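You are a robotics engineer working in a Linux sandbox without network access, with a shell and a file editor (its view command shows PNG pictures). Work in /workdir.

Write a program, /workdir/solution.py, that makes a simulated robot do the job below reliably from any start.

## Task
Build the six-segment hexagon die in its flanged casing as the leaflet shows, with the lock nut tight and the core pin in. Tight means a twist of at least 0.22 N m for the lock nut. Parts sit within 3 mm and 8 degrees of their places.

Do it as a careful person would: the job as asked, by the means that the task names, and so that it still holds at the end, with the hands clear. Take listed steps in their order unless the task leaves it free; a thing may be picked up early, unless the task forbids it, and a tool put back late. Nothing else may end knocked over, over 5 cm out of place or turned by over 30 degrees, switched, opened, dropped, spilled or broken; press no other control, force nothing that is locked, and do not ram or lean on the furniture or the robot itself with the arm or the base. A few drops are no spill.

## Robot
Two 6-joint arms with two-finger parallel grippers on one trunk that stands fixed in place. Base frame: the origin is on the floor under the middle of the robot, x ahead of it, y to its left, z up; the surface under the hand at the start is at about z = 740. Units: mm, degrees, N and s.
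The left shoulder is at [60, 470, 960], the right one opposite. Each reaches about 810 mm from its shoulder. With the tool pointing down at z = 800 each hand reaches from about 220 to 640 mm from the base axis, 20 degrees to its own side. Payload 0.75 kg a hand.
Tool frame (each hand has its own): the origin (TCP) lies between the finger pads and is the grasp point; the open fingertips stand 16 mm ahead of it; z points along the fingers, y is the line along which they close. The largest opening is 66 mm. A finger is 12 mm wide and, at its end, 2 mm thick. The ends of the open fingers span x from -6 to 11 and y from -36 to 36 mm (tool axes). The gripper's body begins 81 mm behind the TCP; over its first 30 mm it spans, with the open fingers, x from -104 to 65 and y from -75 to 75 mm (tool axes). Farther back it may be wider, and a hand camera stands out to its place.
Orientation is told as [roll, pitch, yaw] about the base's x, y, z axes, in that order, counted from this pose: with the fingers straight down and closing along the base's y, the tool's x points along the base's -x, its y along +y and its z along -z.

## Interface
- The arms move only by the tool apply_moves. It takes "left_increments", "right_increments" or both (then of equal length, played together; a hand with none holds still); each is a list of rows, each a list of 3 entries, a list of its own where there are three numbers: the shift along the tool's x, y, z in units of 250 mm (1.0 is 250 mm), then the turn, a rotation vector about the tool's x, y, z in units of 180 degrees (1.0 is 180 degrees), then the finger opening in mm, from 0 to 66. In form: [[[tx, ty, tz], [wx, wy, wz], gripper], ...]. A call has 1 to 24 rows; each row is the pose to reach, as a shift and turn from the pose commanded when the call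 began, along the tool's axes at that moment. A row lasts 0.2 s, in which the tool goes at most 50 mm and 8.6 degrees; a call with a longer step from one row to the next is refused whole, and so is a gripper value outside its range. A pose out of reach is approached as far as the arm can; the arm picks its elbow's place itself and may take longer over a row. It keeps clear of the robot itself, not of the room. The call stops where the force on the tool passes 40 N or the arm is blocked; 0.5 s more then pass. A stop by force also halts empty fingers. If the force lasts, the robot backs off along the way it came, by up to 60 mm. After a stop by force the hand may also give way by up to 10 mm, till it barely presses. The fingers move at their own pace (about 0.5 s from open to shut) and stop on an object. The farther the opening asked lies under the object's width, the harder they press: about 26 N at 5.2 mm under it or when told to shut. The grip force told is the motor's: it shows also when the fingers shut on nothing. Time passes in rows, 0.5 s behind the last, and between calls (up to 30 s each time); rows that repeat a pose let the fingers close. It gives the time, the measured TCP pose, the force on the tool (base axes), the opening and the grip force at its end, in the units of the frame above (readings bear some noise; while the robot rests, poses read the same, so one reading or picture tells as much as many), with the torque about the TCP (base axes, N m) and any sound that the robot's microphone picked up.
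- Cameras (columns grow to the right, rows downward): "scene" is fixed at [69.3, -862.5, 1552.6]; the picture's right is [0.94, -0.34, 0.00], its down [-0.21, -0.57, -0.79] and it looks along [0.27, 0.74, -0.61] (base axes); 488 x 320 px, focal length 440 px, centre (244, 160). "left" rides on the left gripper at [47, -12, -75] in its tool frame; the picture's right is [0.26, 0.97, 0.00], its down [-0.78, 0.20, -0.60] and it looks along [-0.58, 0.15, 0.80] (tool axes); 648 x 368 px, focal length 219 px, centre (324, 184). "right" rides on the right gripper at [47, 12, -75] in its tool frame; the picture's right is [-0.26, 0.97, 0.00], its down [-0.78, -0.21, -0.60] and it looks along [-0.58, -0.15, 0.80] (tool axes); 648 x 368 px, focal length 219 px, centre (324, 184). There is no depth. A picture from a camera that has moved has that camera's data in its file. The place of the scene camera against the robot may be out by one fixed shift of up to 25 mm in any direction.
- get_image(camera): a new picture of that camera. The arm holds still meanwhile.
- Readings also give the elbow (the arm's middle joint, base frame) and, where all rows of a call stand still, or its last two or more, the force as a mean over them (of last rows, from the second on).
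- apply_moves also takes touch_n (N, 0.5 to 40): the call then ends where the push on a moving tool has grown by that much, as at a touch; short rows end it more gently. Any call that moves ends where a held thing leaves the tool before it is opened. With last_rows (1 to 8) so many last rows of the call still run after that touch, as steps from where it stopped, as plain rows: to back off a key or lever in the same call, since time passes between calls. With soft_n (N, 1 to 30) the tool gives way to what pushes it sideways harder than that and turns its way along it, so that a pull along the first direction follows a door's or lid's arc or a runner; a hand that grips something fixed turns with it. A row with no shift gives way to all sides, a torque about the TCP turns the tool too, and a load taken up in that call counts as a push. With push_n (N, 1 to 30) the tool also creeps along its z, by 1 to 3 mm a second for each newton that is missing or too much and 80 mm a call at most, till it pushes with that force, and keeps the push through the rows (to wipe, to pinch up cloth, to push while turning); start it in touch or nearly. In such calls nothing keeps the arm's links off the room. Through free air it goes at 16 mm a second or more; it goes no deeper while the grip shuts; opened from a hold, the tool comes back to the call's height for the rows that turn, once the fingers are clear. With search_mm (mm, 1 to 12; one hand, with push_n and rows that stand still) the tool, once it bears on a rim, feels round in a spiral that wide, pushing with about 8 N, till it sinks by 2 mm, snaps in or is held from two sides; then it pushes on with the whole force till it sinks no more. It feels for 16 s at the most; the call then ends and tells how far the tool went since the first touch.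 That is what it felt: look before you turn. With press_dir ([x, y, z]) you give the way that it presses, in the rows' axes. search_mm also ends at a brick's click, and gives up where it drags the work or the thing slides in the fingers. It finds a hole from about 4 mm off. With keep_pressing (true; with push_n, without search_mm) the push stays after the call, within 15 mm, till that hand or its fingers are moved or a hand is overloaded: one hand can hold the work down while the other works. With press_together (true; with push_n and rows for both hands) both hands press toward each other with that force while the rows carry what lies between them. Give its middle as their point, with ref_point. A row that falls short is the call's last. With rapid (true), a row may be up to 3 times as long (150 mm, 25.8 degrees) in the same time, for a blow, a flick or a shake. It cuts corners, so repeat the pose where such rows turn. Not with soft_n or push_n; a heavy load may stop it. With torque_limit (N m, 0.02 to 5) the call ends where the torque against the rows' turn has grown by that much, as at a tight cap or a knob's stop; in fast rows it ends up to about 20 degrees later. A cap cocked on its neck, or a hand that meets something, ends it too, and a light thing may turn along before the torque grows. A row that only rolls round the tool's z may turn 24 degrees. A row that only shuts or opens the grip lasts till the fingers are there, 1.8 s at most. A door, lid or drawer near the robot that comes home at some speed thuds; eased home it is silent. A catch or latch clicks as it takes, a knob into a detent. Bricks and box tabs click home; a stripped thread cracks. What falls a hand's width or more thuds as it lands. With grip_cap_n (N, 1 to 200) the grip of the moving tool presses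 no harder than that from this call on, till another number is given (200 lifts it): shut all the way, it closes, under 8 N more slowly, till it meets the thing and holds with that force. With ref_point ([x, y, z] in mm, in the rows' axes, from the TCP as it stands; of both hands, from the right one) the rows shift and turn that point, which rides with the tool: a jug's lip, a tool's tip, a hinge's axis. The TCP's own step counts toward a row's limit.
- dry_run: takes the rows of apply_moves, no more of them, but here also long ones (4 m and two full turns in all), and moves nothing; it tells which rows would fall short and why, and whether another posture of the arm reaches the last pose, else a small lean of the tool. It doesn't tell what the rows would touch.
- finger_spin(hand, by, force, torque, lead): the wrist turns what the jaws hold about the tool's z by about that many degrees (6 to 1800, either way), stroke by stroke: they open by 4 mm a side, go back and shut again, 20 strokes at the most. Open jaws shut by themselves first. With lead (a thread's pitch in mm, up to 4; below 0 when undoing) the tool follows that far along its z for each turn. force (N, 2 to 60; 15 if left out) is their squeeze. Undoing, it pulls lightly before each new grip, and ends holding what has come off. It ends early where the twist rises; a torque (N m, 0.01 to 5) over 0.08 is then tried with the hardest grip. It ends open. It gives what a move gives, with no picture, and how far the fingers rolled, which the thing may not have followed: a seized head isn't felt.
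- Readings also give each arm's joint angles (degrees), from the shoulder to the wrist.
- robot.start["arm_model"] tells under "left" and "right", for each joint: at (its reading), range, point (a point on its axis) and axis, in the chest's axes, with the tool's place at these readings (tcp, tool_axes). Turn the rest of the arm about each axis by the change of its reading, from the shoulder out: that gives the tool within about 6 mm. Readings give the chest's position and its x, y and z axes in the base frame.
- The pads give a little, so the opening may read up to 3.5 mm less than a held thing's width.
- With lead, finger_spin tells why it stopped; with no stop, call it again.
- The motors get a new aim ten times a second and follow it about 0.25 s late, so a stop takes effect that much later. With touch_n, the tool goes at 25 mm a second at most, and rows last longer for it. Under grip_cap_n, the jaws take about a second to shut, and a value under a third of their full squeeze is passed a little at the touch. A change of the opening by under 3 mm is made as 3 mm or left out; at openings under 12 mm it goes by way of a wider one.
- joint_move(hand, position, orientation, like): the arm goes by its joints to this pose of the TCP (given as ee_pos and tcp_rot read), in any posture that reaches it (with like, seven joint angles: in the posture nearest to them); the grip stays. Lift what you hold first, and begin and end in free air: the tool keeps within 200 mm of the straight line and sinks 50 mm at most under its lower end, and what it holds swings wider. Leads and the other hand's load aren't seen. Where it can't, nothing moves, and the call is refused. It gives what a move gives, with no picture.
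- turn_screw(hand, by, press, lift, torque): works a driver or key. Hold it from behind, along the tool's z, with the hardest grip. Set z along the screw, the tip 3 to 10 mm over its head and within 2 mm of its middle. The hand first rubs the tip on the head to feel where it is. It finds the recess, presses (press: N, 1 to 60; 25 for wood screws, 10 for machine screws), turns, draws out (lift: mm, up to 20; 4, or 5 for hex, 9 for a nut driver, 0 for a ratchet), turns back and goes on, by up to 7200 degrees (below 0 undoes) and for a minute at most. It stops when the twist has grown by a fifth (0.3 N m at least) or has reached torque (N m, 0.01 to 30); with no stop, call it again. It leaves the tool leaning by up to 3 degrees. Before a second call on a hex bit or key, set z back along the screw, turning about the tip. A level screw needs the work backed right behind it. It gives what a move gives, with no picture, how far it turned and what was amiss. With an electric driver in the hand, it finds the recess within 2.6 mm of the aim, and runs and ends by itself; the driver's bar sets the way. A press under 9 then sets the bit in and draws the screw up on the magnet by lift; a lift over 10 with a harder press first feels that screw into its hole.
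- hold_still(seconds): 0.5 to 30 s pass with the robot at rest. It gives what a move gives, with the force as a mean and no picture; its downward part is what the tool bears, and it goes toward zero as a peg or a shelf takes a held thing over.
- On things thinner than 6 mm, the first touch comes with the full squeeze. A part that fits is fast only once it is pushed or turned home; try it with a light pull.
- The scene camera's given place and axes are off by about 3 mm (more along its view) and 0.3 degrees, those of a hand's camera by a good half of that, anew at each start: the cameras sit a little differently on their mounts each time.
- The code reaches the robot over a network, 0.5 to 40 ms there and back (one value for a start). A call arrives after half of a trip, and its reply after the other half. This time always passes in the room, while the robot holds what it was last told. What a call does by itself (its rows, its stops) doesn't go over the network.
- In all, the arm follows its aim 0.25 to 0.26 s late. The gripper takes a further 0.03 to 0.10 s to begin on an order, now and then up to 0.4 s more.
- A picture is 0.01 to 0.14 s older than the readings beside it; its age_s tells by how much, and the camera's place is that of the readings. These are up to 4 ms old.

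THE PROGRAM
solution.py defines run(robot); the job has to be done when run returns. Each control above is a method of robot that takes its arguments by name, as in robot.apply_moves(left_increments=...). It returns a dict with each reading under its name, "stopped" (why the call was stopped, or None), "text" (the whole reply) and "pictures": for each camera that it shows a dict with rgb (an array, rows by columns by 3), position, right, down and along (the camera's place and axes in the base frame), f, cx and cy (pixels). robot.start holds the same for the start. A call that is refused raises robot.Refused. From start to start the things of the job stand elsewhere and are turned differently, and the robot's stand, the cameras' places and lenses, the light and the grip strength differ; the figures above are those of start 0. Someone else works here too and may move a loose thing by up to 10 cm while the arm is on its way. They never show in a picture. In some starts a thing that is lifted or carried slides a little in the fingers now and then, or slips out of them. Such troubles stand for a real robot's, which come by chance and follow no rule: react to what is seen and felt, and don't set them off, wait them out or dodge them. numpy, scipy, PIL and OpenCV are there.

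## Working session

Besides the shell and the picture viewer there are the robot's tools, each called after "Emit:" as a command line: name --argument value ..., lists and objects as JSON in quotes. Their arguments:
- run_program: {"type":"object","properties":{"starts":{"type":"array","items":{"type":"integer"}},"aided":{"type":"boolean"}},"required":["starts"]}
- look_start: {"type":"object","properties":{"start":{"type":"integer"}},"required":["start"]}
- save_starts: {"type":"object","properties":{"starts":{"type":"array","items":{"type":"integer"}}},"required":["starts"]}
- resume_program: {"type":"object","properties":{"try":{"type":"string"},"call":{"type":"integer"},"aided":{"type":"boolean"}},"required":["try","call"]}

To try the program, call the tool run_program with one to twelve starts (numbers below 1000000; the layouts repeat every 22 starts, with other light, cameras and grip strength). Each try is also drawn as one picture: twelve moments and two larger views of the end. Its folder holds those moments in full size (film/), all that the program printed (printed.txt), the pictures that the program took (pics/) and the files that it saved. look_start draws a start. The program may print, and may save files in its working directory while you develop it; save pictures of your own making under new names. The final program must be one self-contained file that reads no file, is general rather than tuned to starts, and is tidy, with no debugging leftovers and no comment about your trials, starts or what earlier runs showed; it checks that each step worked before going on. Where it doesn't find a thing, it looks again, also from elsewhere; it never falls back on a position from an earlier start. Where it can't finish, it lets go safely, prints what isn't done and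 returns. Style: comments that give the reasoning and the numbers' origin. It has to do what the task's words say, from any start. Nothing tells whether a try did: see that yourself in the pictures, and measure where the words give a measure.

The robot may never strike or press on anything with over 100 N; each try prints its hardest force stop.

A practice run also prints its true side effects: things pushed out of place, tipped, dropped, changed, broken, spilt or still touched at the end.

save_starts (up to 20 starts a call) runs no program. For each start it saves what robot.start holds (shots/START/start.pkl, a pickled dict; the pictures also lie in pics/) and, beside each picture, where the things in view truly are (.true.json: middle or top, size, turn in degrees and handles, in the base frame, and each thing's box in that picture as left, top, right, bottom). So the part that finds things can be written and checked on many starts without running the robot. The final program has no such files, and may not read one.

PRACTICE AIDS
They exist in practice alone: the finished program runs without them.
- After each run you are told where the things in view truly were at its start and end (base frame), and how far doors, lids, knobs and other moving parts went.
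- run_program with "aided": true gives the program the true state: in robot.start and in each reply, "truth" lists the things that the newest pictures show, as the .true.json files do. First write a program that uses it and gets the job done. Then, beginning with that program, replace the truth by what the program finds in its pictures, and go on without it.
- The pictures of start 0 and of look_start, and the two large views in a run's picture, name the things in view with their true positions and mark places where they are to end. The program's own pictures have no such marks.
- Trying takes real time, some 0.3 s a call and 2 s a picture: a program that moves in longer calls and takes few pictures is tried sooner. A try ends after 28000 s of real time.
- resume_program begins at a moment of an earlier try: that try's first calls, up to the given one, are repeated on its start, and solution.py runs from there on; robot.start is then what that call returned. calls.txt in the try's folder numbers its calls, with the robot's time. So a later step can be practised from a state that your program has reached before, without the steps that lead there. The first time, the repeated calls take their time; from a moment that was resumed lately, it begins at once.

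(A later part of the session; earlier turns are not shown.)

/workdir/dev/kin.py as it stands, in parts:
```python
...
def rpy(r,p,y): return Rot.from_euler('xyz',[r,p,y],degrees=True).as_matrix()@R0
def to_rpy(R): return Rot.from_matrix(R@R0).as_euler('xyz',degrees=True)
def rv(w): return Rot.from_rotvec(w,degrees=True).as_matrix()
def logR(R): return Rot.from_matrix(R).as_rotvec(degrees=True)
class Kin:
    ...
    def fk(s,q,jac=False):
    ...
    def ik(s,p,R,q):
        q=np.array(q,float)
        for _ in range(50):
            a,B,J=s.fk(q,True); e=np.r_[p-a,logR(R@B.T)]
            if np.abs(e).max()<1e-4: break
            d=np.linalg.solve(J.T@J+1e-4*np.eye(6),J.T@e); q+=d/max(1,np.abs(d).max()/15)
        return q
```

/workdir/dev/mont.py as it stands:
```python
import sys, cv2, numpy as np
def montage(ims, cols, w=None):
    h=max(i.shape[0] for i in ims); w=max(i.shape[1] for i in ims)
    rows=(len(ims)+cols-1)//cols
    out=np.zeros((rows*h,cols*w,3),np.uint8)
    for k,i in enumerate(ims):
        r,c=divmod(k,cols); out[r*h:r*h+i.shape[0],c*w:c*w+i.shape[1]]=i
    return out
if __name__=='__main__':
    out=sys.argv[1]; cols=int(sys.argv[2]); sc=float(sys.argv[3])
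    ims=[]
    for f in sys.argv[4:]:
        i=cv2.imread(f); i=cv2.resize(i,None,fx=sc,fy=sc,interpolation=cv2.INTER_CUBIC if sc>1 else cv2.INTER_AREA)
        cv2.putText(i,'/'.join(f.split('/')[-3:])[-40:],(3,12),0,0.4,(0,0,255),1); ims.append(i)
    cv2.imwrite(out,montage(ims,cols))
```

View /workdir/v/a.png

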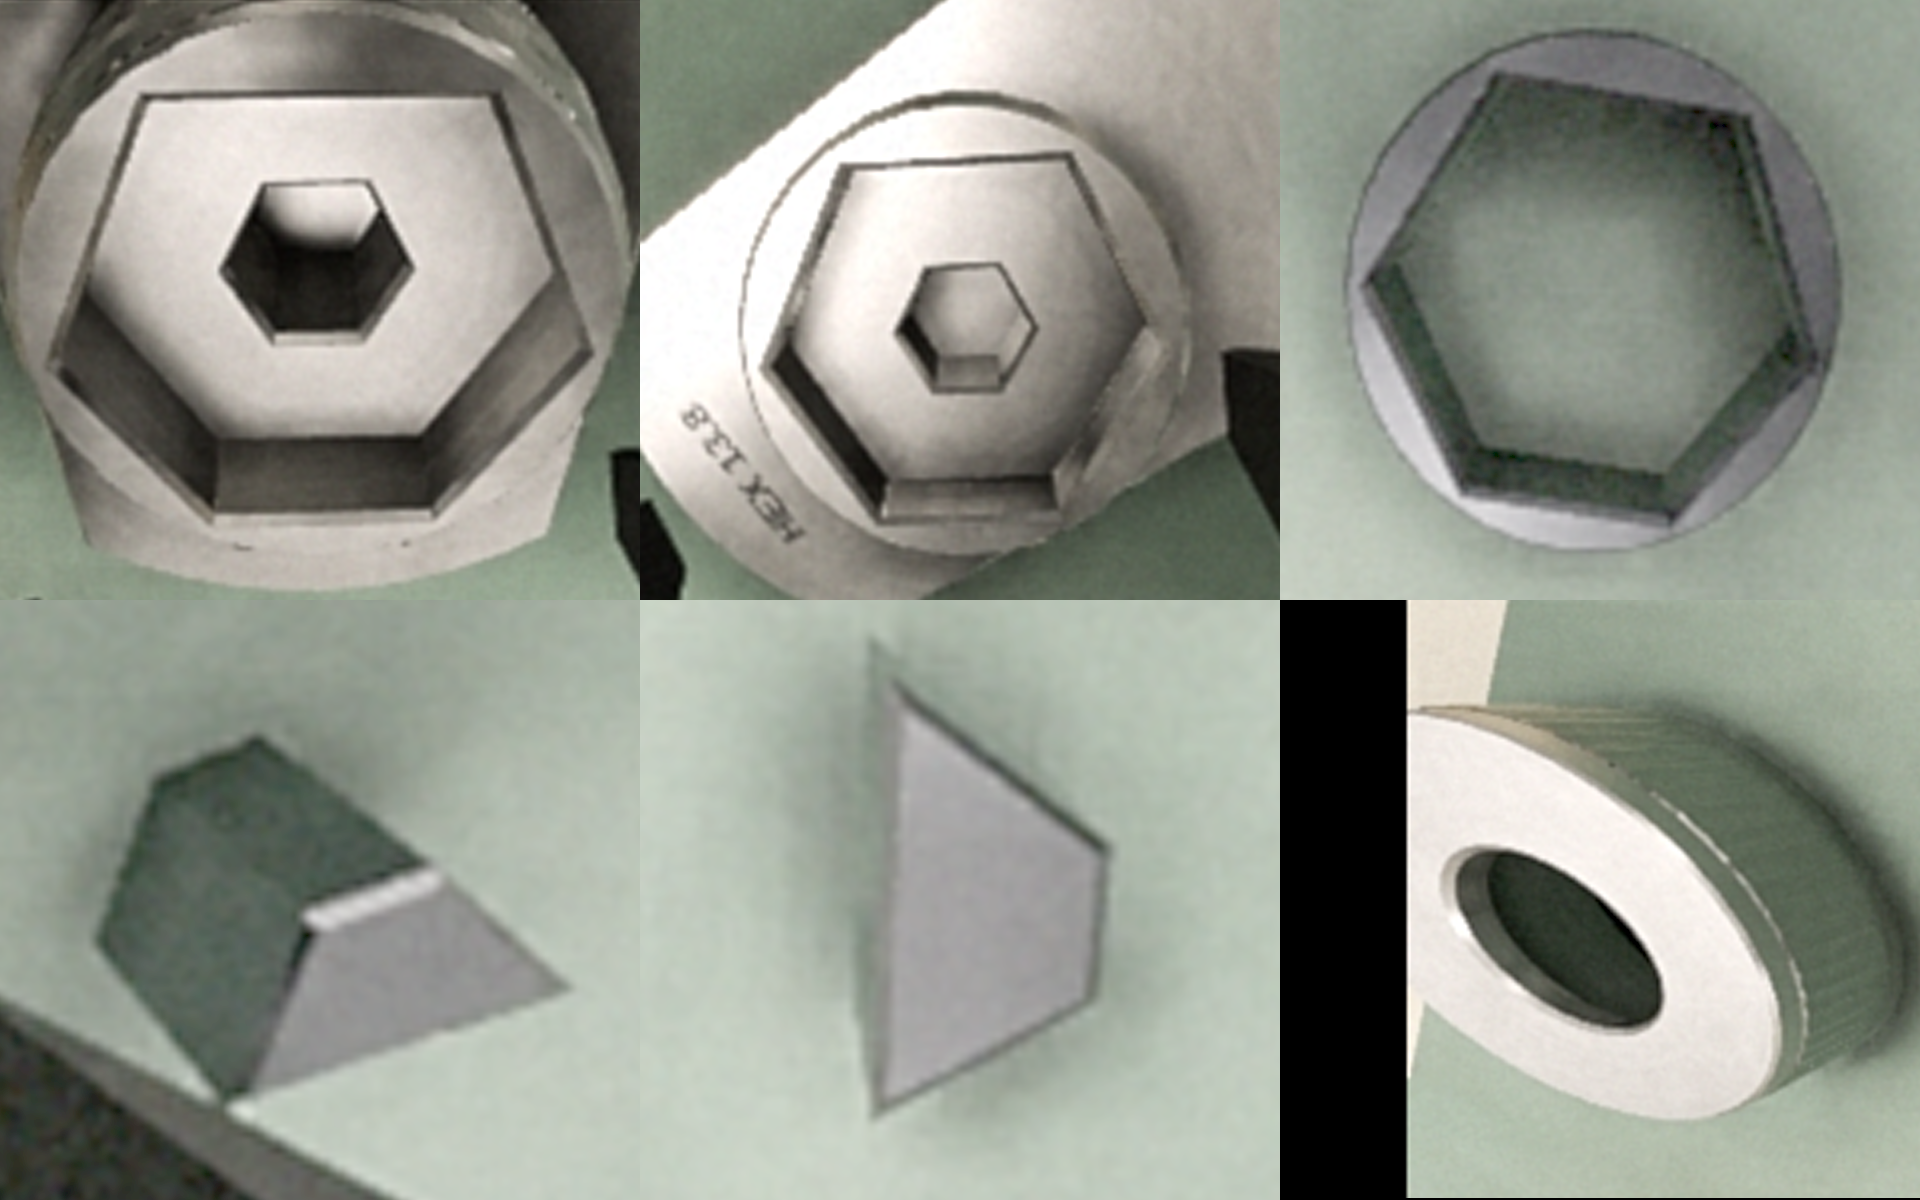

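```bash
cd /workdir; cat > dev/base1.py <<'E'
import pickle, time, sys
import numpy as np, cv2
sys.path.insert(0,'/workdir/dev')
LOG=[]
class Arm:
    def __init__(s,robot,n):
        s.robot=robot; s.n=n; s.K=Kin(robot.start,n); s.g=66.
        s.band=np.array([.38,.8,.55,.35,.35,.55]); s.sag=np.zeros(6)
        s.take(robot.start); s.sync()
    def take(s,r):
        s.r=r; s.p=np.array(r[s.n+'_ee_pos']); s.R=rpy(*r[s.n+'_tcp_rot'])
        s.q=s.K.ik(s.p,s.R,np.array(r[s.n+'_joint angles'])[s.K.k])
    def sync(s):
        s.qc=s.q-s.sag; p,R=s.K.fk(s.qc)
        s.take(s.robot.joint_move(hand=s.n,position=list(p),orientation=list(to_rpy(R))))
    def reach(s,p,R):
        return np.linalg.norm(p-R[:,2]*199.8-s.K.pt[1])
    def send(s,qc,g,speed=35,minrows=2):
        p,R=s.K.fk(qc); cp,cR=s.K.fk(s.qc)
        d=p-cp; w=logR(R@cR.T)
        L=max(np.linalg.norm(d)/speed,np.linalg.norm(w)/7.5)
        n=max(minrows,int(np.ceil(L))+3 if L>.3 else 0)
        v=np.minimum(np.minimum(np.arange(1,n+1)*.5,np.arange(n,0,-1)**2*.12),1); 
        while L>v.sum():
            n+=1; v=np.minimum(np.minimum(np.arange(1,n+1)*.5,np.arange(n,0,-1)**2*.12),1)
        t=np.cumsum(v)/v.sum()
        p0,R0_=cp,cR
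        for i in range(0,n,24):
            rows=[]
            for f in t[i:i+24]:
                a=cp+d*f; B=rv(w*f)@cR
                rows.append([list(R0_.T@(a-p0)/250),list(logR(R0_.T@B)/180),float(g)])
            r=s.robot.apply_moves(**{s.n+'_increments':rows}); p0,R0_=a,B
            s.take(r)
            if r['stopped'] or 'short' in r['text']: print('STOP',r['text'])
        s.qc=qc; s.g=g
    def go(s,p,R,g=None,it=1,speed=35):
        g=s.g if g is None else g
        qt=s.K.ik(np.array(p,float),R,s.q)
        for i in range(it):
            dq=qt-s.q; d=np.sign(dq)*(np.abs(dq)>.04); q0=s.q
            s.send(np.where(d!=0,qt-s.sag+d*s.band,s.qc),g,speed)
            mv=(s.q-q0)*d>.1
            s.sag=np.where(mv,s.q-s.qc+d*s.band,s.sag)
            LOG.append(('mv',s.n,q0,qt,s.qc,s.q,s.r[s.n+'_wrist_force']))
    def pic(s,tag):
        r=s.robot.get_image(camera=s.n)
        LOG.append(('pic',s.n,tag,r['pictures'][s.n],{k:v for k,v in s.r.items() if k not in('pictures','truth','text')},s.qc,r.get('truth')))
        return r
E
cat dev/kin.py dev/base1.py - > solution.py <<'E'
def run(robot):
    t0=time.time()
    L=Arm(robot,'left'); A=Arm(robot,'right')
    T={}
    for t in robot.start['truth']: T.setdefault(t['name'],[]).append(t)
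    c=np.array(T['flanged casing'][0]['centre'])
    rng=np.random.default_rng(1)
    for arm,oth,sg in((A,L,-1),(L,A,1)):
        oth.go([300,-sg*450,1000],rpy(0,0,0))
        sh=arm.K.pt[1]; n=0
        while n<26:
            if n<14:
                yaw=rng.uniform(-100,100)-sg*50; tilt=rng.normal(size=2)*6
                R=rpy(0,0,yaw)@rv([tilt[0],tilt[1],0]); p=np.array([c[0],c[1],rng.uniform(815,850)])+rpy(0,0,yaw)@np.array([-25,0,0])+np.r_[rng.normal(size=2)*8,0]
            else:
                yaw=rng.uniform(-70,70)-sg*50; tilt=rng.normal(size=2)*10
                R=rpy(0,0,yaw)@rv([tilt[0],tilt[1],0]); p=np.array([rng.uniform(300,560),rng.uniform(-130,130)+ (150 if sg>0 else -50),rng.uniform(850,930)])
            if arm.reach(p,R)>590: continue
            arm.go(p,R,it=2); arm.pic(f'{n}'); n+=1
        for g in (50,35,20,12,0,66):
            arm.go([300,sg*100,900],rpy(0,0,0),g=g); arm.take(robot.hold_still(seconds=.5)); arm.pic(f'g{g}')
    pickle.dump((robot.start,LOG),open('log.pkl','wb'))
    print('real',time.time()-t0)
E
```

```text
(no output)
```

Emit:
run_program --starts '[14,36]' --aided true

```text
start 14: the program ran to its end; ended at 246 s after 200 calls; force stops 0; side effects: none; picture: runs/006_start14/film.png
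truly, at the start (base frame, mm): flanged casing middle [392.0, -17.0, 757.0], turned -106.0 degrees; hex ejector middle [579.0, 118.0, 759.0], turned -124.0 degrees; carbide segment middle [423.0, 141.0, 754.0], turned -93.0 degrees; carbide segment middle [382.0, 305.0, 754.0], turned -94.0 degrees; carbide segment middle [366.0, 173.0, 754.0], turned -121.0 degrees; carbide segment middle [512.0, 80.0, 754.0], turned -78.0 degrees; carbide segment middle [281.0, 131.0, 754.0], turned 161.0 degrees; carbide segment middle [569.0, 65.0, 754.0], turned 53.0 degrees; clamp ring middle [285.0, 55.0, 748.0], turned 61.0 degrees; core pin middle [593.0, -55.0, 779.0], turned -94.0 degrees; lock nut middle [418.0, -137.0, 755.0], turned 112.0 degrees; blue piercing punch middle [510.0, 421.0, 779.0], turned -90.0 degrees; keeper disc middle [390.0, 475.0, 748.0], turned -75.0 degrees; yellow hexagon punch middle [510.0, 465.0, 778.0], turned -90.0 degrees; pin block middle [594.0, -34.0, 753.0], turned -94.0 degrees; punch stand middle [510.0, 465.0, 752.0], turned -90.0 degrees
truly, at the end (base frame, mm): flanged casing middle [392.0, -17.0, 757.0], turned -106.0 degrees; hex ejector middle [579.0, 118.0, 759.0], turned -124.0 degrees; carbide segment middle [423.0, 141.0, 754.0], turned -93.0 degrees; carbide segment middle [382.0, 305.0, 754.0], turned -94.0 degrees; carbide segment middle [366.0, 173.0, 754.0], turned -121.0 degrees; carbide segment middle [512.0, 80.0, 754.0], turned -78.0 degrees; carbide segment middle [281.0, 131.0, 754.0], turned 161.0 degrees; carbide segment middle [569.0, 65.0, 754.0], turned 53.0 degrees; clamp ring middle [285.0, 55.0, 748.0], turned 61.0 degrees; core pin middle [593.0, -55.0, 779.0], turned -94.0 degrees; lock nut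 middle [418.0, -137.0, 755.0], turned 112.0 degrees
_grasp_force: 0.1
left_joint angles: [96.9, 71.6, 0.0, 17.7, -4.7, 29.9, -85.3]
left_elbow: [23.1, 168.9, 997.8]
left hand out of reach, approached as far as the arm can: row 1 (row 1: joint 2 at its end (1 is at the shoulder); short by 4.0 mm and 2.0 degrees)
right_ee_pos: [297.2, -450.4, 1003.7]
right_tcp_rot: [0.8, -0.9, -0.3]
right_wrist_force: [-0.7, 0.2, -0.5]
right_torque: [0.04, -0.01, 0.0]
right_opening: 65.9
right_grasp_force: 0.0
right_joint angles: [4.1, -22.5, 0.0, 123.3, 0.8, 78.3, 4.2]
right_elbow: [0.1, -474.1, 1260.0]
left joints allow a turn about the tool's z of: [90.0, -260.0]
chest position: [-0.1, 0.2, 960.0]
chest axes: [[1.0, 0.0, 0.0], [0.0, 1.0, 0.0], [0.0, 0.0, 1.0]]
STOP clock: 242.6
left_ee_pos: [-37.5, -320.5, 1041.1]
left_tcp_rot: [103.8, 1.2, 171.6]
left_wrist_force: [-0.3, -3.0, -0.1]
left_torque: [0.03, 0.0, 0.01]
left_opening: 0.0
left_grasp_force: 25.7
left_joint angles: [96.5, 70.8, 0.0, 20.8, -7.4, -15.6, -83.6]
left_elbow: [25.0, 169.0, 1002.0]
left hand out of reach, approached as far as the arm can: row 2 (row 2: joint 2 at its end (1 is at the shoulder); short by 4.0 mm and 3.0 degrees)
right_ee_pos: [297.5, -450.5, 1003.9]
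right_tcp_rot: [0.8, -0.9, -0.3]
right_wrist_force: [0.2, -0.7, 0.1]
right_torque: [0.01, 0.01, 0.01]
right_opening: 65.9
right_grasp_force: 0.0
right_joint angles: [4.1, -22.5, 0.0, 123.3, 0.8, 78.3, 4.1]
right_elbow: [0.1, -474.1, 1260.0]
left joints allow a turn about the tool's z of: [90.0, -260.0]
chest position: [-0.1, 0.2, 960.0]
chest axes: [[1.0, 0.0, 0.0], [0.0, 1.0, 0.0], [0.0, 0.0, 1.0]]
STOP clock: 244.5
left_ee_pos: [-44.2, -317.7, 1038.7]
left_tcp_rot: [105.8, 4.5, 171.9]
left_wrist_force: [-0.5, -4.7, -0.4]
left_torque: [0.07, -0.03, -0.01]
left_opening: 65.9
left_grasp_force: 0.0
left_joint angles: [97.0, 70.8, 0.0, 22.7, -6.8, -19.3, -87.7]
left_elbow: [23.1, 169.0, 1002.9]
left hand out of reach, approached as far as the arm can: row 2 (row 2: joint 2 at its end (1 is at the shoulder); short by 29.0 mm and 7.0 degrees)
right_ee_pos: [297.5, -450.5, 1003.9]
right_tcp_rot: [0.8, -0.9, -0.3]
right_wrist_force: [0.4, 0.8, -0.3]
right_torque: [0.01, 0.01, -0.01]
right_opening: 65.9
right_grasp_force: 0.1
right_joint angles: [4.0, -22.5, 0.0, 123.3, 0.8, 78.3, 4.1]
right_elbow: [0.1, -474.1, 1260.0]
left joints allow a turn about the tool's z of: [90.0, -260.0]
chest position: [-0.1, 0.2, 960.0]
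chest axes: [[1.0, 0.0, 0.0], [0.0, 1.0, 0.0], [0.0, 0.0, 1.0]]
real 251.91684532165527

start 36: the program ran to its end; ended at 257 s after 199 calls; force stops 1, the hardest at 41 N; side effects: none; picture: runs/006_start36/film.png
truly, at the start (base frame, mm): flanged casing middle [392.0, -17.0, 757.0], turned -106.0 degrees; hex ejector middle [579.0, 118.0, 759.0], turned -124.0 degrees; carbide segment middle [423.0, 141.0, 754.0], turned -93.0 degrees; carbide segment middle [382.0, 305.0, 754.0], turned -94.0 degrees; carbide segment middle [366.0, 173.0, 754.0], turned -121.0 degrees; carbide segment middle [511.0, 80.0, 754.0], turned -78.0 degrees; carbide segment middle [281.0, 131.0, 754.0], turned 161.0 degrees; carbide segment middle [569.0, 65.0, 754.0], turned 53.0 degrees; clamp ring middle [285.0, 55.0, 748.0], turned 61.0 degrees; core pin middle [593.0, -55.0, 779.0], turned -94.0 degrees; lock nut middle [418.0, -137.0, 755.0], turned 112.0 degrees; blue piercing punch middle [510.0, 421.0, 779.0], turned -90.0 degrees; yellow hexagon punch middle [510.0, 465.0, 778.0], turned -90.0 degrees; keeper disc middle [390.0, 475.0, 748.0], turned -75.0 degrees; punch stand middle [510.0, 465.0, 752.0], turned -90.0 degrees; thumb nut middle [285.0, 500.0, 748.0], turned -90.0 degrees
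truly, at the end (base frame, mm): flanged casing middle [399.0, -12.0, 757.0], turned -98.0 degrees; hex ejector middle [743.0, 234.0, 747.0], turned 79.0 degrees; carbide segment middle [423.0, 141.0, 754.0], turned -93.0 degrees; carbide segment middle [382.0, 305.0, 754.0], turned -94.0 degrees; carbide segment middle [366.0, 173.0, 754.0], turned -121.0 degrees; carbide segment middle [511.0, 80.0, 754.0], turned -78.0 degrees; carbide segment middle [281.0, 131.0, 754.0], turned 161.0 degrees; carbide segment middle [569.0, 65.0, 754.0], turned 53.0 degrees; clamp ring middle [285.0, 55.0, 748.0], turned 61.0 degrees; core pin middle [593.0, -55.0, 779.0], turned -94.0 degrees; lock nut middle [418.0, -137.0, 755.0], turned 112.0 degrees; pin block middle [594.0, -34.0, 753.0], turned -94.0 degrees; leaflet middle [814.0, 11.0, 873.0], turned -102.0 degrees; blue piercing punch middle [510.0, 421.0, 779.0], turned -90.0 degrees; punch stand middle [510.0, 465.0, 752.0], turned -90.0 degrees; yellow hexagon punch middle [510.0, 465.0, 778.0], turned -90.0 degrees
 out of reach, approached as far as the arm can: row 3 (row 3: the arm can't take that pose from this posture; short by 7.0 mm and 2.0 degrees)
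right_ee_pos: [293.4, -449.9, 1004.3]
right_tcp_rot: [0.5, -0.7, -0.6]
right_wrist_force: [1.0, -0.2, -0.2]
right_torque: [-0.01, 0.0, -0.03]
right_opening: 65.9
right_grasp_force: 0.0
right_joint angles: [4.5, -23.1, 0.0, 123.7, 0.5, 78.7, 5.0]
right_elbow: [-3.3, -475.1, 1259.2]
left joints allow a turn about the tool's z of: [30.0, -340.0]
chest position: [0.2, 0.0, 960.2]
chest axes: [[1.0, 0.0, 0.0], [0.0, 1.0, 0.0], [0.0, 0.0, 1.0]]
stops so far: 1, the hardest at 41 N
STOP clock: 253.8
left_ee_pos: [614.3, 178.8, 761.5]
left_tcp_rot: [18.8, -44.0, -54.9]
left_wrist_force: [-2.4, 2.4, 2.1]
left_torque: [-0.05, 0.0, 0.0]
left_opening: 0.0
left_grasp_force: 23.3
left_joint angles: [27.4, 49.6, 0.0, 85.2, 149.6, 2.1, -169.2]
left_elbow: [297.0, 346.9, 1108.9]
left hand out of reach, approached as far as the arm can: row 2 (row 2: joint 6 at its end (1 is at the shoulder); short by 20.0 mm and 4.0 degrees)
right_ee_pos: [293.4, -449.9, 1004.3]
right_tcp_rot: [0.5, -0.7, -0.6]
right_wrist_force: [-0.2, 1.0, 0.2]
right_torque: [0.02, 0.01, -0.03]
right_opening: 65.9
right_grasp_force: 0.1
right_joint angles: [4.5, -23.1, 0.0, 123.7, 0.5, 78.7, 5.0]
right_elbow: [-3.3, -475.1, 1259.2]
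left joints allow a turn about the tool's z of: [20.0, -360.0]
chest position: [0.2, 0.0, 960.2]
chest axes: [[1.0, 0.0, 0.0], [0.0, 1.0, 0.0], [0.0, 0.0, 1.0]]
stops so far: 1, the hardest at 41 N
STOP clock: 256.1
left_ee_pos: [621.4, 186.3, 764.4]
left_tcp_rot: [18.9, -44.5, -54.0]
left_wrist_force: [-2.0, 3.4, 3.3]
left_torque: [0.05, 0.04, -0.05]
left_opening: 65.9
left_grasp_force: 0.1
left_joint angles: [26.5, 49.6, 0.0, 84.8, 150.6, 2.1, -169.9]
left_elbow: [299.0, 351.1, 1108.9]
left hand out of reach, approached as far as the arm can: row 1 (row 1: joint 6 at its end (1 is at the shoulder); short by 6.0 mm and 3.0 degrees)
right_ee_pos: [293.4, -449.9, 1004.3]
right_tcp_rot: [0.5, -0.7, -0.6]
right_wrist_force: [-0.6, -0.5, -0.4]
right_torque: [-0.01, 0.02, -0.04]
right_opening: 65.9
right_grasp_force: 0.1
right_joint angles: [4.5, -23.1, 0.0, 123.7, 0.5, 78.7, 5.0]
right_elbow: [-3.3, -475.1, 1259.2]
left joints allow a turn about the tool's z of: [20.0, -360.0]
chest position: [0.1, 0.0, 960.2]
chest axes: [[1.0, 0.0, 0.0001], [0.0, 1.0, 0.0], [-0.0001, 0.0, 1.0]]
stops so far: 1, the hardest at 41 N
real 264.7614014148712
```

```bash
cd /workdir; ls runs; tail -n 3 runs/*start14/printed.txt runs/*start36/printed.txt
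```

```text
002_start1
004_start0
005_start0
006_start14
006_start36
==> runs/006_start14/printed.txt <==
chest position: [-0.1, 0.2, 960.0]
chest axes: [[1.0, 0.0, 0.0], [0.0, 1.0, 0.0], [0.0, 0.0, 1.0]]
real 251.91684532165527

==> runs/006_start36/printed.txt <==
chest axes: [[1.0, 0.0, 0.0001], [0.0, 1.0, 0.0], [-0.0001, 0.0, 1.0]]
stops so far: 1, the hardest at 41 N
real 264.7614014148712
```

```bash
cd /workdir; grep -m2 "out of reach" runs/006_start14/printed.txt | cut -c1-200; grep -m1 "left_joint" runs/006_start14/printed.txt; ls -la --time-style=full-iso runs/006_start14/{pics/000_left.png,log.pkl} runs/006_start36/{pics/000_left.png,log.pkl}; python3 - <<'E'
import pickle,numpy as np
np.set_printoptions(precision=2,suppress=True,linewidth=200)
for s in (14,36):
    st,LOG=pickle.load(open(f'/workdir/runs/006_start{s}/log.pkl','rb'))
    for n in ('right','left'):
        E=np.array([l[5]-l[3] for l in LOG if l[0]=='mv' and l[1]==n][1:53])
        print(s,n,'first',np.median(np.abs(E[0::2]),0),'second',np.median(np.abs(E[1::2]),0), 'bad from',np.where(np.abs(E).max(1)>5)[0][:1]//2)
        M=[l for l in LOG if l[0]=='mv' and l[1]==n][1:41]
        for j in range(6):
            up=[l[5][j]-l[4][j] for l in M if l[5][j]-l[2][j]>1 and abs(l[5][j]-l[3][j])<3]; dn=[l[5][j]-l[4][j] for l in M if l[5][j]-l[2][j]<-1 and abs(l[5][j]-l[3][j])<3]
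            if len(up)>1 and len(dn)>1: print('   j',j+1,'up %.2f+-%.2f dn %.2f+-%.2f'%(np.mean(up),np.std(up),np.mean(dn),np.std(dn)),end='')
        print()
E
```

```text
left hand out of reach, approached as far as the arm can: row 14 (row 14: joint 6 at its end (1 is at the shoulder); short by 5.0 mm and 9.0 degrees)
left hand out of reach, approached as far as the arm can: row 1 (row 1: joint 6 at its end (1 is at the shoulder); short by 3.0 mm and 7.0 degrees)
left_joint angles: [54.6, 52.9, 0.0, 51.1, 5.8, 69.2, -175.1]
-rw-r--r-- 1 agent agent 47942891 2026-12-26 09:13:43.950509690 +0000 runs/006_start14/log.pkl
-rw-r--r-- 1 agent agent   365421 1970-01-01 00:00:00.000000000 +0000 runs/006_start14/pics/000_left.png
-rw-r--r-- 1 agent agent 47955022 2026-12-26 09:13:56.794510232 +0000 runs/006_start36/log.pkl
-rw-r--r-- 1 agent agent   393563 1970-01-01 00:00:00.000000000 +0000 runs/006_start36/pics/000_left.png
14 right first [0.24 0.16 0.43 0.45 0.42 0.33] second [0.16 0.26 0.49 0.25 0.37 0.24] bad from []
   j 1 up -0.13+-0.17 dn 0.21+-0.09   j 2 up 0.56+-0.21 dn 1.74+-0.76   j 3 up 0.21+-0.49 dn 0.96+-0.37   j 4 up -0.09+-0.16 dn 0.08+-0.12   j 5 up -0.09+-0.20 dn 0.12+-0.23   j 6 up -0.30+-0.14 dn 0.35+-0.09
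14 left first [28.39 20.86 30.73 42.87 19.77 39.89] second [30.32 22.46 32.45 35.24 24.05  6.75] bad from [5]
   j 2 up -3.78+-7.73 dn 2.24+-0.03   j 3 up 13.65+-26.44 dn 0.79+-0.21   j 4 up -0.41+-0.64 dn 0.02+-0.11   j 5 up -17.34+-24.78 dn -0.01+-0.09   j 6 up -47.95+-82.40 dn 3.09+-87.65
36 right first [0.25 0.19 0.59 0.41 0.42 0.36] second [0.16 0.28 0.32 0.21 0.41 0.29] bad from []
   j 1 up -0.18+-0.19 dn 0.19+-0.11   j 2 up 0.51+-0.28 dn 1.81+-0.64   j 3 up 0.32+-0.44 dn 1.08+-0.55   j 4 up -0.14+-0.14 dn 0.04+-0.11   j 5 up -0.23+-0.38 dn 0.07+-0.27   j 6 up -0.37+-0.13 dn 0.36+-0.13
36 left first [ 0.83  7.73 16.29  5.06 11.65 11.39] second [ 0.67  7.13 14.93  3.29 10.27  5.29] bad from [5]
   j 1 up -1.08+-1.25 dn -1.21+-1.02   j 2 up -1.31+-2.78 dn -4.06+-8.85   j 3 up 0.30+-0.00 dn 3.34+-4.53   j 4 up -5.94+-7.96 dn -7.52+-6.31   j 5 up -38.07+-50.83 dn -13.33+-26.19   j 6 up -8.96+-12.46 dn -8.15+-9.68
```

```bash
cd /workdir; cat > dev/vis0.py <<'E'
import numpy as np, cv2
from kin import *
def pose(R=None,p=None):
    T=np.eye(4)
    if R is not None: T[:3,:3]=R
    if p is not None: T[:3,3]=p
    return T
def inv(T): return pose(T[:3,:3].T,-T[:3,:3].T@T[:3,3])
def xf(T,P): return P@T[:3,:3].T+T[:3,3]
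def rz(a): return rv([0,0,a])
def ngon(n,r,a0=0):
    a=np.radians(a0)+np.arange(n)*2*np.pi/n
    return np.c_[np.cos(a),np.sin(a)]*r
def hexa(af): return ngon(6,af/np.sqrt(3),30)
class Shape:
    def __init__(s):
        s.P=np.zeros((0,3)); s.T=np.zeros((0,3)); s.id=np.zeros(0,int); s.cells=[]; s.cyl=[]; s.k=0; s.verts=[]
    def add(s,P,T):
        s.P=np.r_[s.P,P]; s.T=np.r_[s.T,T]; s.id=np.r_[s.id,np.full(len(P),s.k)]; s.k+=1
    def line(s,a,b,n):
        a=np.array(a,float);b=np.array(b,float); t=np.linspace(0,1,n+2)[1:-1,None]
        s.add(a+t*(b-a),np.tile((b-a)/np.linalg.norm(b-a),(n,1)))
    def loop(s,poly,z,n):
        for a,b in zip(poly,np.roll(poly,-1,0)): s.line([*a,z],[*b,z],n)
    def arc(s,r,z,n,a0=0,a1=360):
        a=np.radians(a0+(np.arange(n)+.5)/n*(a1-a0))
        s.add(np.c_[r*np.cos(a),r*np.sin(a),a*0+z],np.c_[-np.sin(a),np.cos(a),a*0])
    def cell(s,secs,sign=1):
        N=[];D=[]
        for (z0,A),(z1,B) in zip(secs,secs[1:]):
            a=np.c_[A,np.full(len(A),z0)]; b=np.c_[B,np.full(len(B),z1)]
            n=np.cross(np.roll(a,-1,0)-a,b-a); n/=np.linalg.norm(n,axis=1)[:,None]
            N.append(n); D.append((n*a).sum(1))
        N.append([[0,0,-1],[0,0,1]]); D.append([-secs[0][0],secs[-1][0]])
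        s.cells.append((np.concatenate(N),np.concatenate(D),sign))
        if sign>0: s.verts.append(np.concatenate([np.c_[A,np.full(len(A),z)] for z,A in secs]))
    def chord(s,P,C):
        L=np.zeros(len(P)); V=C-P; ln=np.linalg.norm(V,axis=1)
        for N,D,sg in s.cells:
            a=V@N.T; b=D-P@N.T
            t=b/np.where(np.abs(a)<1e-9,1e-9,a)
            hi=np.minimum(np.where(a>-1e-9,t,1).min(1),1); lo=np.maximum(np.where(a<=-1e-9,t,0).max(1),0)
            L+=sg*np.maximum(hi-lo,0)*ln
        return L
    def edges(s,C):
        P=[s.P];T=[s.T];I=[s.id]; k=s.k
        for r,z0,z1,n in s.cyl:
            d=np.hypot(C[0],C[1]); a0=np.arctan2(C[1],C[0]); da=np.arccos(min(r/d,1))
            for a in (a0-da,a0+da):
                z=np.linspace(z0,z1,n+2)[1:-1]
                P.append(np.c_[z*0+r*np.cos(a),z*0+r*np.sin(a),z] if d>r+1 else np.c_[z*0,z*0,z*0-1e3]); T.append(np.tile([0,0,1.],(n,1))); I.append(np.full(n,k)); k+=1
        return np.concatenate(P),np.concatenate(T),np.concatenate(I)
G=dict(fh=22.,br=25.,bh=34.,bc=.8,paf=38.6,pz=24.,pc=1.,haf=13.8,hz=8.,hc=.8,fr=46.,fw=29.,
       si=6.9,so=18.9,sg=.3,sh=28.,sci=.8,sco=1.2,
       rr=24.5,raf=38.8,rc=1.,rh=16.,nr=29.,nh=30.,nc=1.,nb=13.,nbc=1.,nt=4.,eaf=13.,eh=38.,ec=.8,eb=3.5,
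       pr=3.,phr=6.,ph=66.,phh=14.)
def casing(g):
    s=Shape(); fr,fw=g['fr'],g['fw']; a=np.degrees(np.arcsin(fw/fr)); x=np.sqrt(fr*fr-fw*fw)
    t=np.radians(np.linspace(-a,a,9)); half=np.c_[np.cos(t),np.sin(t)]*fr; F=np.r_[half,-half]
    s.cell([(0,F),(g['fh'],F)])
    for z in (0,g['fh']):
        s.arc(fr,z,30,-a,a); s.arc(fr,z,30,180-a,180+a); s.line([-x,fw,z],[x,fw,z],36); s.line([-x,-fw,z],[x,-fw,z],36)
    for u in (-x,x):
        for v in (-fw,fw): s.line([u,v,0],[u,v,g['fh']],8)
    br,bh=g['br'],g['bh']
    s.cell([(g['fh'],ngon(32,br)),(bh-g['bc'],ngon(32,br)),(bh,ngon(32,br-g['bc']))])
    s.arc(br,g['fh'],60); s.arc(br-g['bc'],bh,90)
    for af,z0,z1,c,n in ((g['paf'],g['pz'],bh,g['pc'],14),(g['haf'],g['hz'],g['pz'],g['hc'],5)):
        s.cell([(z0,hexa(af)),(z1-c,hexa(af))],-1); s.cell([(z1-c,hexa(af)),(z1,hexa(af+2*c))],-1)
        s.loop(hexa(af),z0,n); s.loop(hexa(af),z1-c,n); s.loop(hexa(af+2*c),z1,n)
    return s
def segment(g):
    s=Shape(); m=(g['si']+g['so'])/2
    def sec(i,o):
        w=lambda r: r*np.tan(np.pi/6)-g['sg']
        return np.array([[i-m,-w(i)],[o-m,-w(o)],[o-m,w(o)],[i-m,w(i)]])
    A=sec(g['si'],g['so']); B=sec(g['si']+g['sci'],g['so']-g['sco']); h=g['sh']
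    s.cell([(0,A),(h-g['sco'],A),(h,B)])
    for z,S in ((0,A),(h,B)):
        for k,n in enumerate((9,14,9,5)): s.line([*S[k],z],[*S[(k+1)%4],z],n)
    s.line([*A[1],h-g['sco']],[*A[2],h-g['sco']],14); s.line([*A[3],h-g['sci']],[*A[0],h-g['sci']],5)
    for a in A: s.line([*a,0],[*a,h-1],14)
    return s
def ring(g):
    s=Shape(); r,h,c,af=g['rr'],g['rh'],g['rc'],g['raf']
    s.cell([(0,ngon(32,r)),(h,ngon(32,r))]); s.cell([(0,hexa(af)),(h-c,hexa(af))],-1); s.cell([(h-c,hexa(af)),(h,hexa(af+2*c))],-1)
    s.arc(r,0,90); s.arc(r,h,90); s.cyl.append((r,0,h,8))
    s.loop(hexa(af),0,14); s.loop(hexa(af),h-c,14); s.loop(hexa(af+2*c),h,14)
    return s
def nut(g):
    s=Shape(); r,h,c,b=g['nr'],g['nh'],g['nc'],g['nb']
    s.cell([(0,ngon(32,r)),(h-c,ngon(32,r)),(h,ngon(32,r-c))]); s.cell([(h-g['nt'],ngon(32,b+.07)),(h-g['nbc'],ngon(32,b+.07))],-1); s.cell([(h-g['nbc'],ngon(32,b+.07)),(h,ngon(32,b+g['nbc']+.07))],-1)
    s.cell([(0,ngon(32,25.5)),(h-g['nt'],ngon(32,25.5))],-1)
    s.arc(r,0,90); s.arc(r,h-c,90); s.arc(r-c,h,90); s.arc(b,h-g['nbc'],50); s.arc(b+g['nbc'],h,50); s.arc(b,h-g['nt'],50); s.cyl.append((r,0,h-c,14))
    return s
def ejector(g):
    s=Shape(); af,h,c=g['eaf'],g['eh'],g['ec']
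    s.cell([(0,hexa(af-2*c)),(c,hexa(af)),(h-c,hexa(af)),(h,hexa(af-2*c))])
    s.loop(hexa(af-2*c),0,5); s.loop(hexa(af-2*c),h,5); s.loop(hexa(af),c,5); s.loop(hexa(af),h-c,5); s.arc(g['eb'],h,16)
    for a in hexa(af): s.line([*a,c],[*a,h-c],16)
    return s
def pin(g):
    s=Shape(); r,R,h,k=g['pr'],g['phr'],g['ph'],g['ph']-g['phh']
    s.cell([(0,ngon(16,r)),(k,ngon(16,r))]); s.cell([(k,ngon(16,R)),(h,ngon(16,R))])
    s.arc(r,0,14); s.arc(R,k,24); s.arc(R,h,24); s.cyl+=[(r,0,k,24),(R,k,h,8)]
    return s
MAKE={'flanged casing':casing,'carbide segment':segment,'clamp ring':ring,'lock nut':nut,'hex ejector':ejector,'core pin':pin}
class Pic:
    def __init__(s,d):
        s.rgb=d['rgb']; s.f=d['f']; s.c=np.array([d['cx']-.5,d['cy']-.5])
        s.T=pose(Rot.from_matrix(np.c_[d['right'],d['down'],d['along']]).as_matrix(),d['position'])
        I=np.sqrt(s.rgb.astype(np.float32)+6)*16; s.I=cv2.GaussianBlur(I,(0,0),.6)
        dark=(cv2.GaussianBlur(s.rgb,(0,0),1).max(2)<45).astype(np.uint8)
        n,lab=cv2.connectedComponents(dark); keep=np.unique(lab[-1]); m=np.isin(lab,keep[keep>0]).astype(np.uint8)
        s.mask=cv2.dilate(m,np.ones((5,5),np.uint8))
    def proj(s,Pc): return Pc[:,:2]/np.maximum(Pc[:,2:],1e-3)*s.f+s.c
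    def free(s,uv):
        h,w=s.mask.shape; ok=(uv[:,0]>2)&(uv[:,0]<w-3)&(uv[:,1]>2)&(uv[:,1]<h-3)
        i=np.clip(np.rint(uv).astype(int),0,[w-1,h-1]); return ok&(s.mask[i[:,1],i[:,0]]==0)
    def peaks(s,uv,n,r):
        o=np.arange(-r-1,r+1.01,.5); t=np.c_[-n[:,1],n[:,0]]; A=0
        for k,w in ((-1.3,.3),(0,.4),(1.3,.3)):
            X=(uv+t*k)[:,None]+n[:,None]*o[None,:,None]
            A=A+w*cv2.remap(s.I,X.astype(np.float32),None,cv2.INTER_CUBIC,borderMode=cv2.BORDER_REPLICATE)
        g=np.linalg.norm(A[:,2:]-A[:,:-2],axis=2); a,b,c=g[:,:-2],g[:,1:-1],g[:,2:]
        pk=(b>a)&(b>=c); S=o[2:-2]+.25*(a-c)/np.minimum(a-2*b+c,-1e-6)*pk
        return S,np.where(pk,b*b/(b*b+12**2),0)
def sample(pic,bodies,k):
    sh,T=bodies[k]; C=inv(T)[:3,3]; P,Tn,I=sh.edges(C); Pc=xf(T,P); uv=pic.proj(Pc)
    ok=(Pc[:,2]>20)&pic.free(uv); idx=np.where(ok)[0]
    if len(idx):
        for j,(s2,T2) in enumerate(bodies):
            if j!=k and (len(bodies)>3 and np.linalg.norm(np.cross(T2[:3,3],T[:3,3]))/np.linalg.norm(T[:3,3])>70): continue
            Ti=inv(T2); idx=idx[s2.chord(xf(Ti,Pc[idx]),Ti[:3,3])<.4]
    d=pic.proj(Pc[idx]+.1*Tn[idx]@T[:3,:3].T)-uv[idx]; l=np.linalg.norm(d,axis=1); ok=l>.1*pic.f/Pc[idx,2]*.15
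    idx=idx[ok]; d=d[ok]/l[ok,None]
    return idx,uv[idx],np.c_[d[:,1],-d[:,0]]
def draw(pic,bodies,sc=2,box=None,gam=.7):
    x0,y0,x1,y1=box or (0,0,648,368)
    M=np.array([[sc,0,(-x0+.5)*sc-.5],[0,sc,(-y0+.5)*sc-.5]],float)
    im=cv2.warpAffine(pic.rgb[:,:,::-1].copy(),M,(int((x1-x0)*sc),int((y1-y0)*sc)),flags=cv2.INTER_CUBIC); im=(255*(im/255.)**gam).astype(np.uint8)
    for k in range(len(bodies)):
        idx,uv,n=sample(pic,bodies,k)
        for u in uv: 
            q=M@np.r_[u,1]; cv2.circle(im,(int(q[0]*16),int(q[1]*16)),int(8 if sc<3 else 16),(0,0,255),-1,cv2.LINE_AA,4)
    return im
def assign(S,W,cur,sig):
    w=W*np.exp(-.5*((S-cur[:,None])/sig)**2); t=w.sum(1)
    return (w*S).sum(1)/(t+1e-9),t/(t+.25)
def fit_cam(pic,world,Tc,sigs=(4,3,2,1.5,1,.7,.6),dof=range(6),prior=(5,5,5,5,5,5)):
    """camera pose from all bodies"""
    Tc=Tc.copy()
    for sig in sigs:
        bodies=[(s,inv(Tc)@T) for s,T in world]; Ps=[];U=[];N=[]
        for k,(s,T) in enumerate(bodies):
            if T[2,3]<30: continue
            idx,uv,n=sample(pic,bodies,k); Ps.append(xf(T,s.edges(inv(T)[:3,3])[0][idx])); U.append(uv); N.append(n)
        P=np.concatenate(Ps);U=np.concatenate(U);N=np.concatenate(N)
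        if len(P)<20: return Tc,0,None
        S,W=pic.peaks(U,N,np.ceil(2.5*sig+1))
        a=np.c_[N,-(N*P[:,:2]).sum(1)/P[:,2]]*pic.f/P[:,2:]
        J=np.c_[a,np.cross(P,a)*np.pi/180]; x=np.zeros(6)
        wd=np.clip(100/P[:,2],0,1)
        for it in range(6):
            m,w=assign(S,W,J@x,sig); H=(J.T*w*wd)@J+np.diag(1/np.array(prior)**2); x=np.linalg.solve(H,(J.T*w*wd)@m)
        Tc=Tc@inv(pose(rv(x[3:]),x[:3]))
    return Tc,w.mean(),H
def coarse(pic,world,Tc,r=30):
    bodies=[(s,inv(Tc)@T) for s,T in world]; U=[];N=[];Ps=[]
    m=pic.mask; pic.mask=m*0
    for k,(s,T) in enumerate(bodies):
        if T[2,3]<30: continue
        idx,uv,n=sample(pic,bodies,k); P=xf(T,s.edges(inv(T)[:3,3])[0][idx]); st=max(1,int(T[2,3]/60)); Ps.append(P[::st]); N.append(n[::st])
    pic.mask=m
    P=np.concatenate(Ps);N=np.concatenate(N)
    I=cv2.GaussianBlur(pic.I,(0,0),1.2); gx=cv2.Sobel(I,-1,1,0)/8; gy=cv2.Sobel(I,-1,0,1)/8
    M=[]
    for a in np.arange(8)*np.pi/8:
        g=np.linalg.norm(gx*np.cos(a)+gy*np.sin(a),axis=2); o=np.linalg.norm(-gx*np.sin(a)+gy*np.cos(a),axis=2); g=np.maximum(g-o,0); M.append(np.where(m>0,.1,g/(g+6)))
    M=np.pad(np.array(M),((0,0),(1,1),(1,1)),constant_values=.1); b=np.rint(np.arctan2(N[:,1],N[:,0])/np.pi*8).astype(int)%8
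    best=(-1,None)
    for dz in (-10,0,10):
      for a in np.arange(-7,7.1,.5):
        for c in np.arange(-7,7.1,.5):
            D=pose(rv([a,c,0]),[0,0,dz]); uv=np.clip(np.rint(pic.proj(xf(D,P))).astype(int)+1,0,[649,369])
            sc=M[b,uv[:,1],uv[:,0]].mean()
            if sc>best[0]: best=(sc,D)
    return Tc@inv(best[1])
E
cat > dev/an2.py <<'E'
import pickle,sys,json; sys.path.insert(0,'/workdir/dev')
from vis0 import *
from mont import montage
np.set_printoptions(precision=2,suppress=True,linewidth=200)
st,LOG=pickle.load(open('/workdir/runs/006_start14/log.pkl','rb'))
SH={k:f(G) for k,f in MAKE.items()}
world=[(SH[t['name']],pose(rz(t['yaw']),[*t['centre'][:2],t['foot_top_z'][0]])) for t in st['truth'] if t['name'] in SH]
pics=[l for l in LOG if l[0]=='pic']
ims=[]
for l in pics[:4]:
    pic=Pic(l[3]); T=coarse(pic,world,pic.T); T,q,H=fit_cam(pic,world,T)
    print(l[2],q,T[:3,3]-pic.T[:3,3],logR(T[:3,:3]@pic.T[:3,:3].T))
    ims.append(draw(pic,[(s,inv(T)@B) for s,B in world],2.5,(130,0,510,220)))
cv2.imwrite('/workdir/v/a.png',montage(ims,2))
E
time python3 dev/an2.py
```

```text
0 0.31889339165607017 [-1.02 -7.12  0.52] [5.67 3.22 0.45]
1 0.2718086415726203 [-7.79  0.27  7.02] [3.17 0.74 3.17]
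2 0.4540766422482468 [-2.39  2.1   8.74] [ 4.04  2.16 -1.7 ]
3 0.4371890395000549 [-3.73 -2.76  9.82] [5.53 1.55 0.26]
real	0m2.833s
user	0m2.516s
sys	0m0.312s
```

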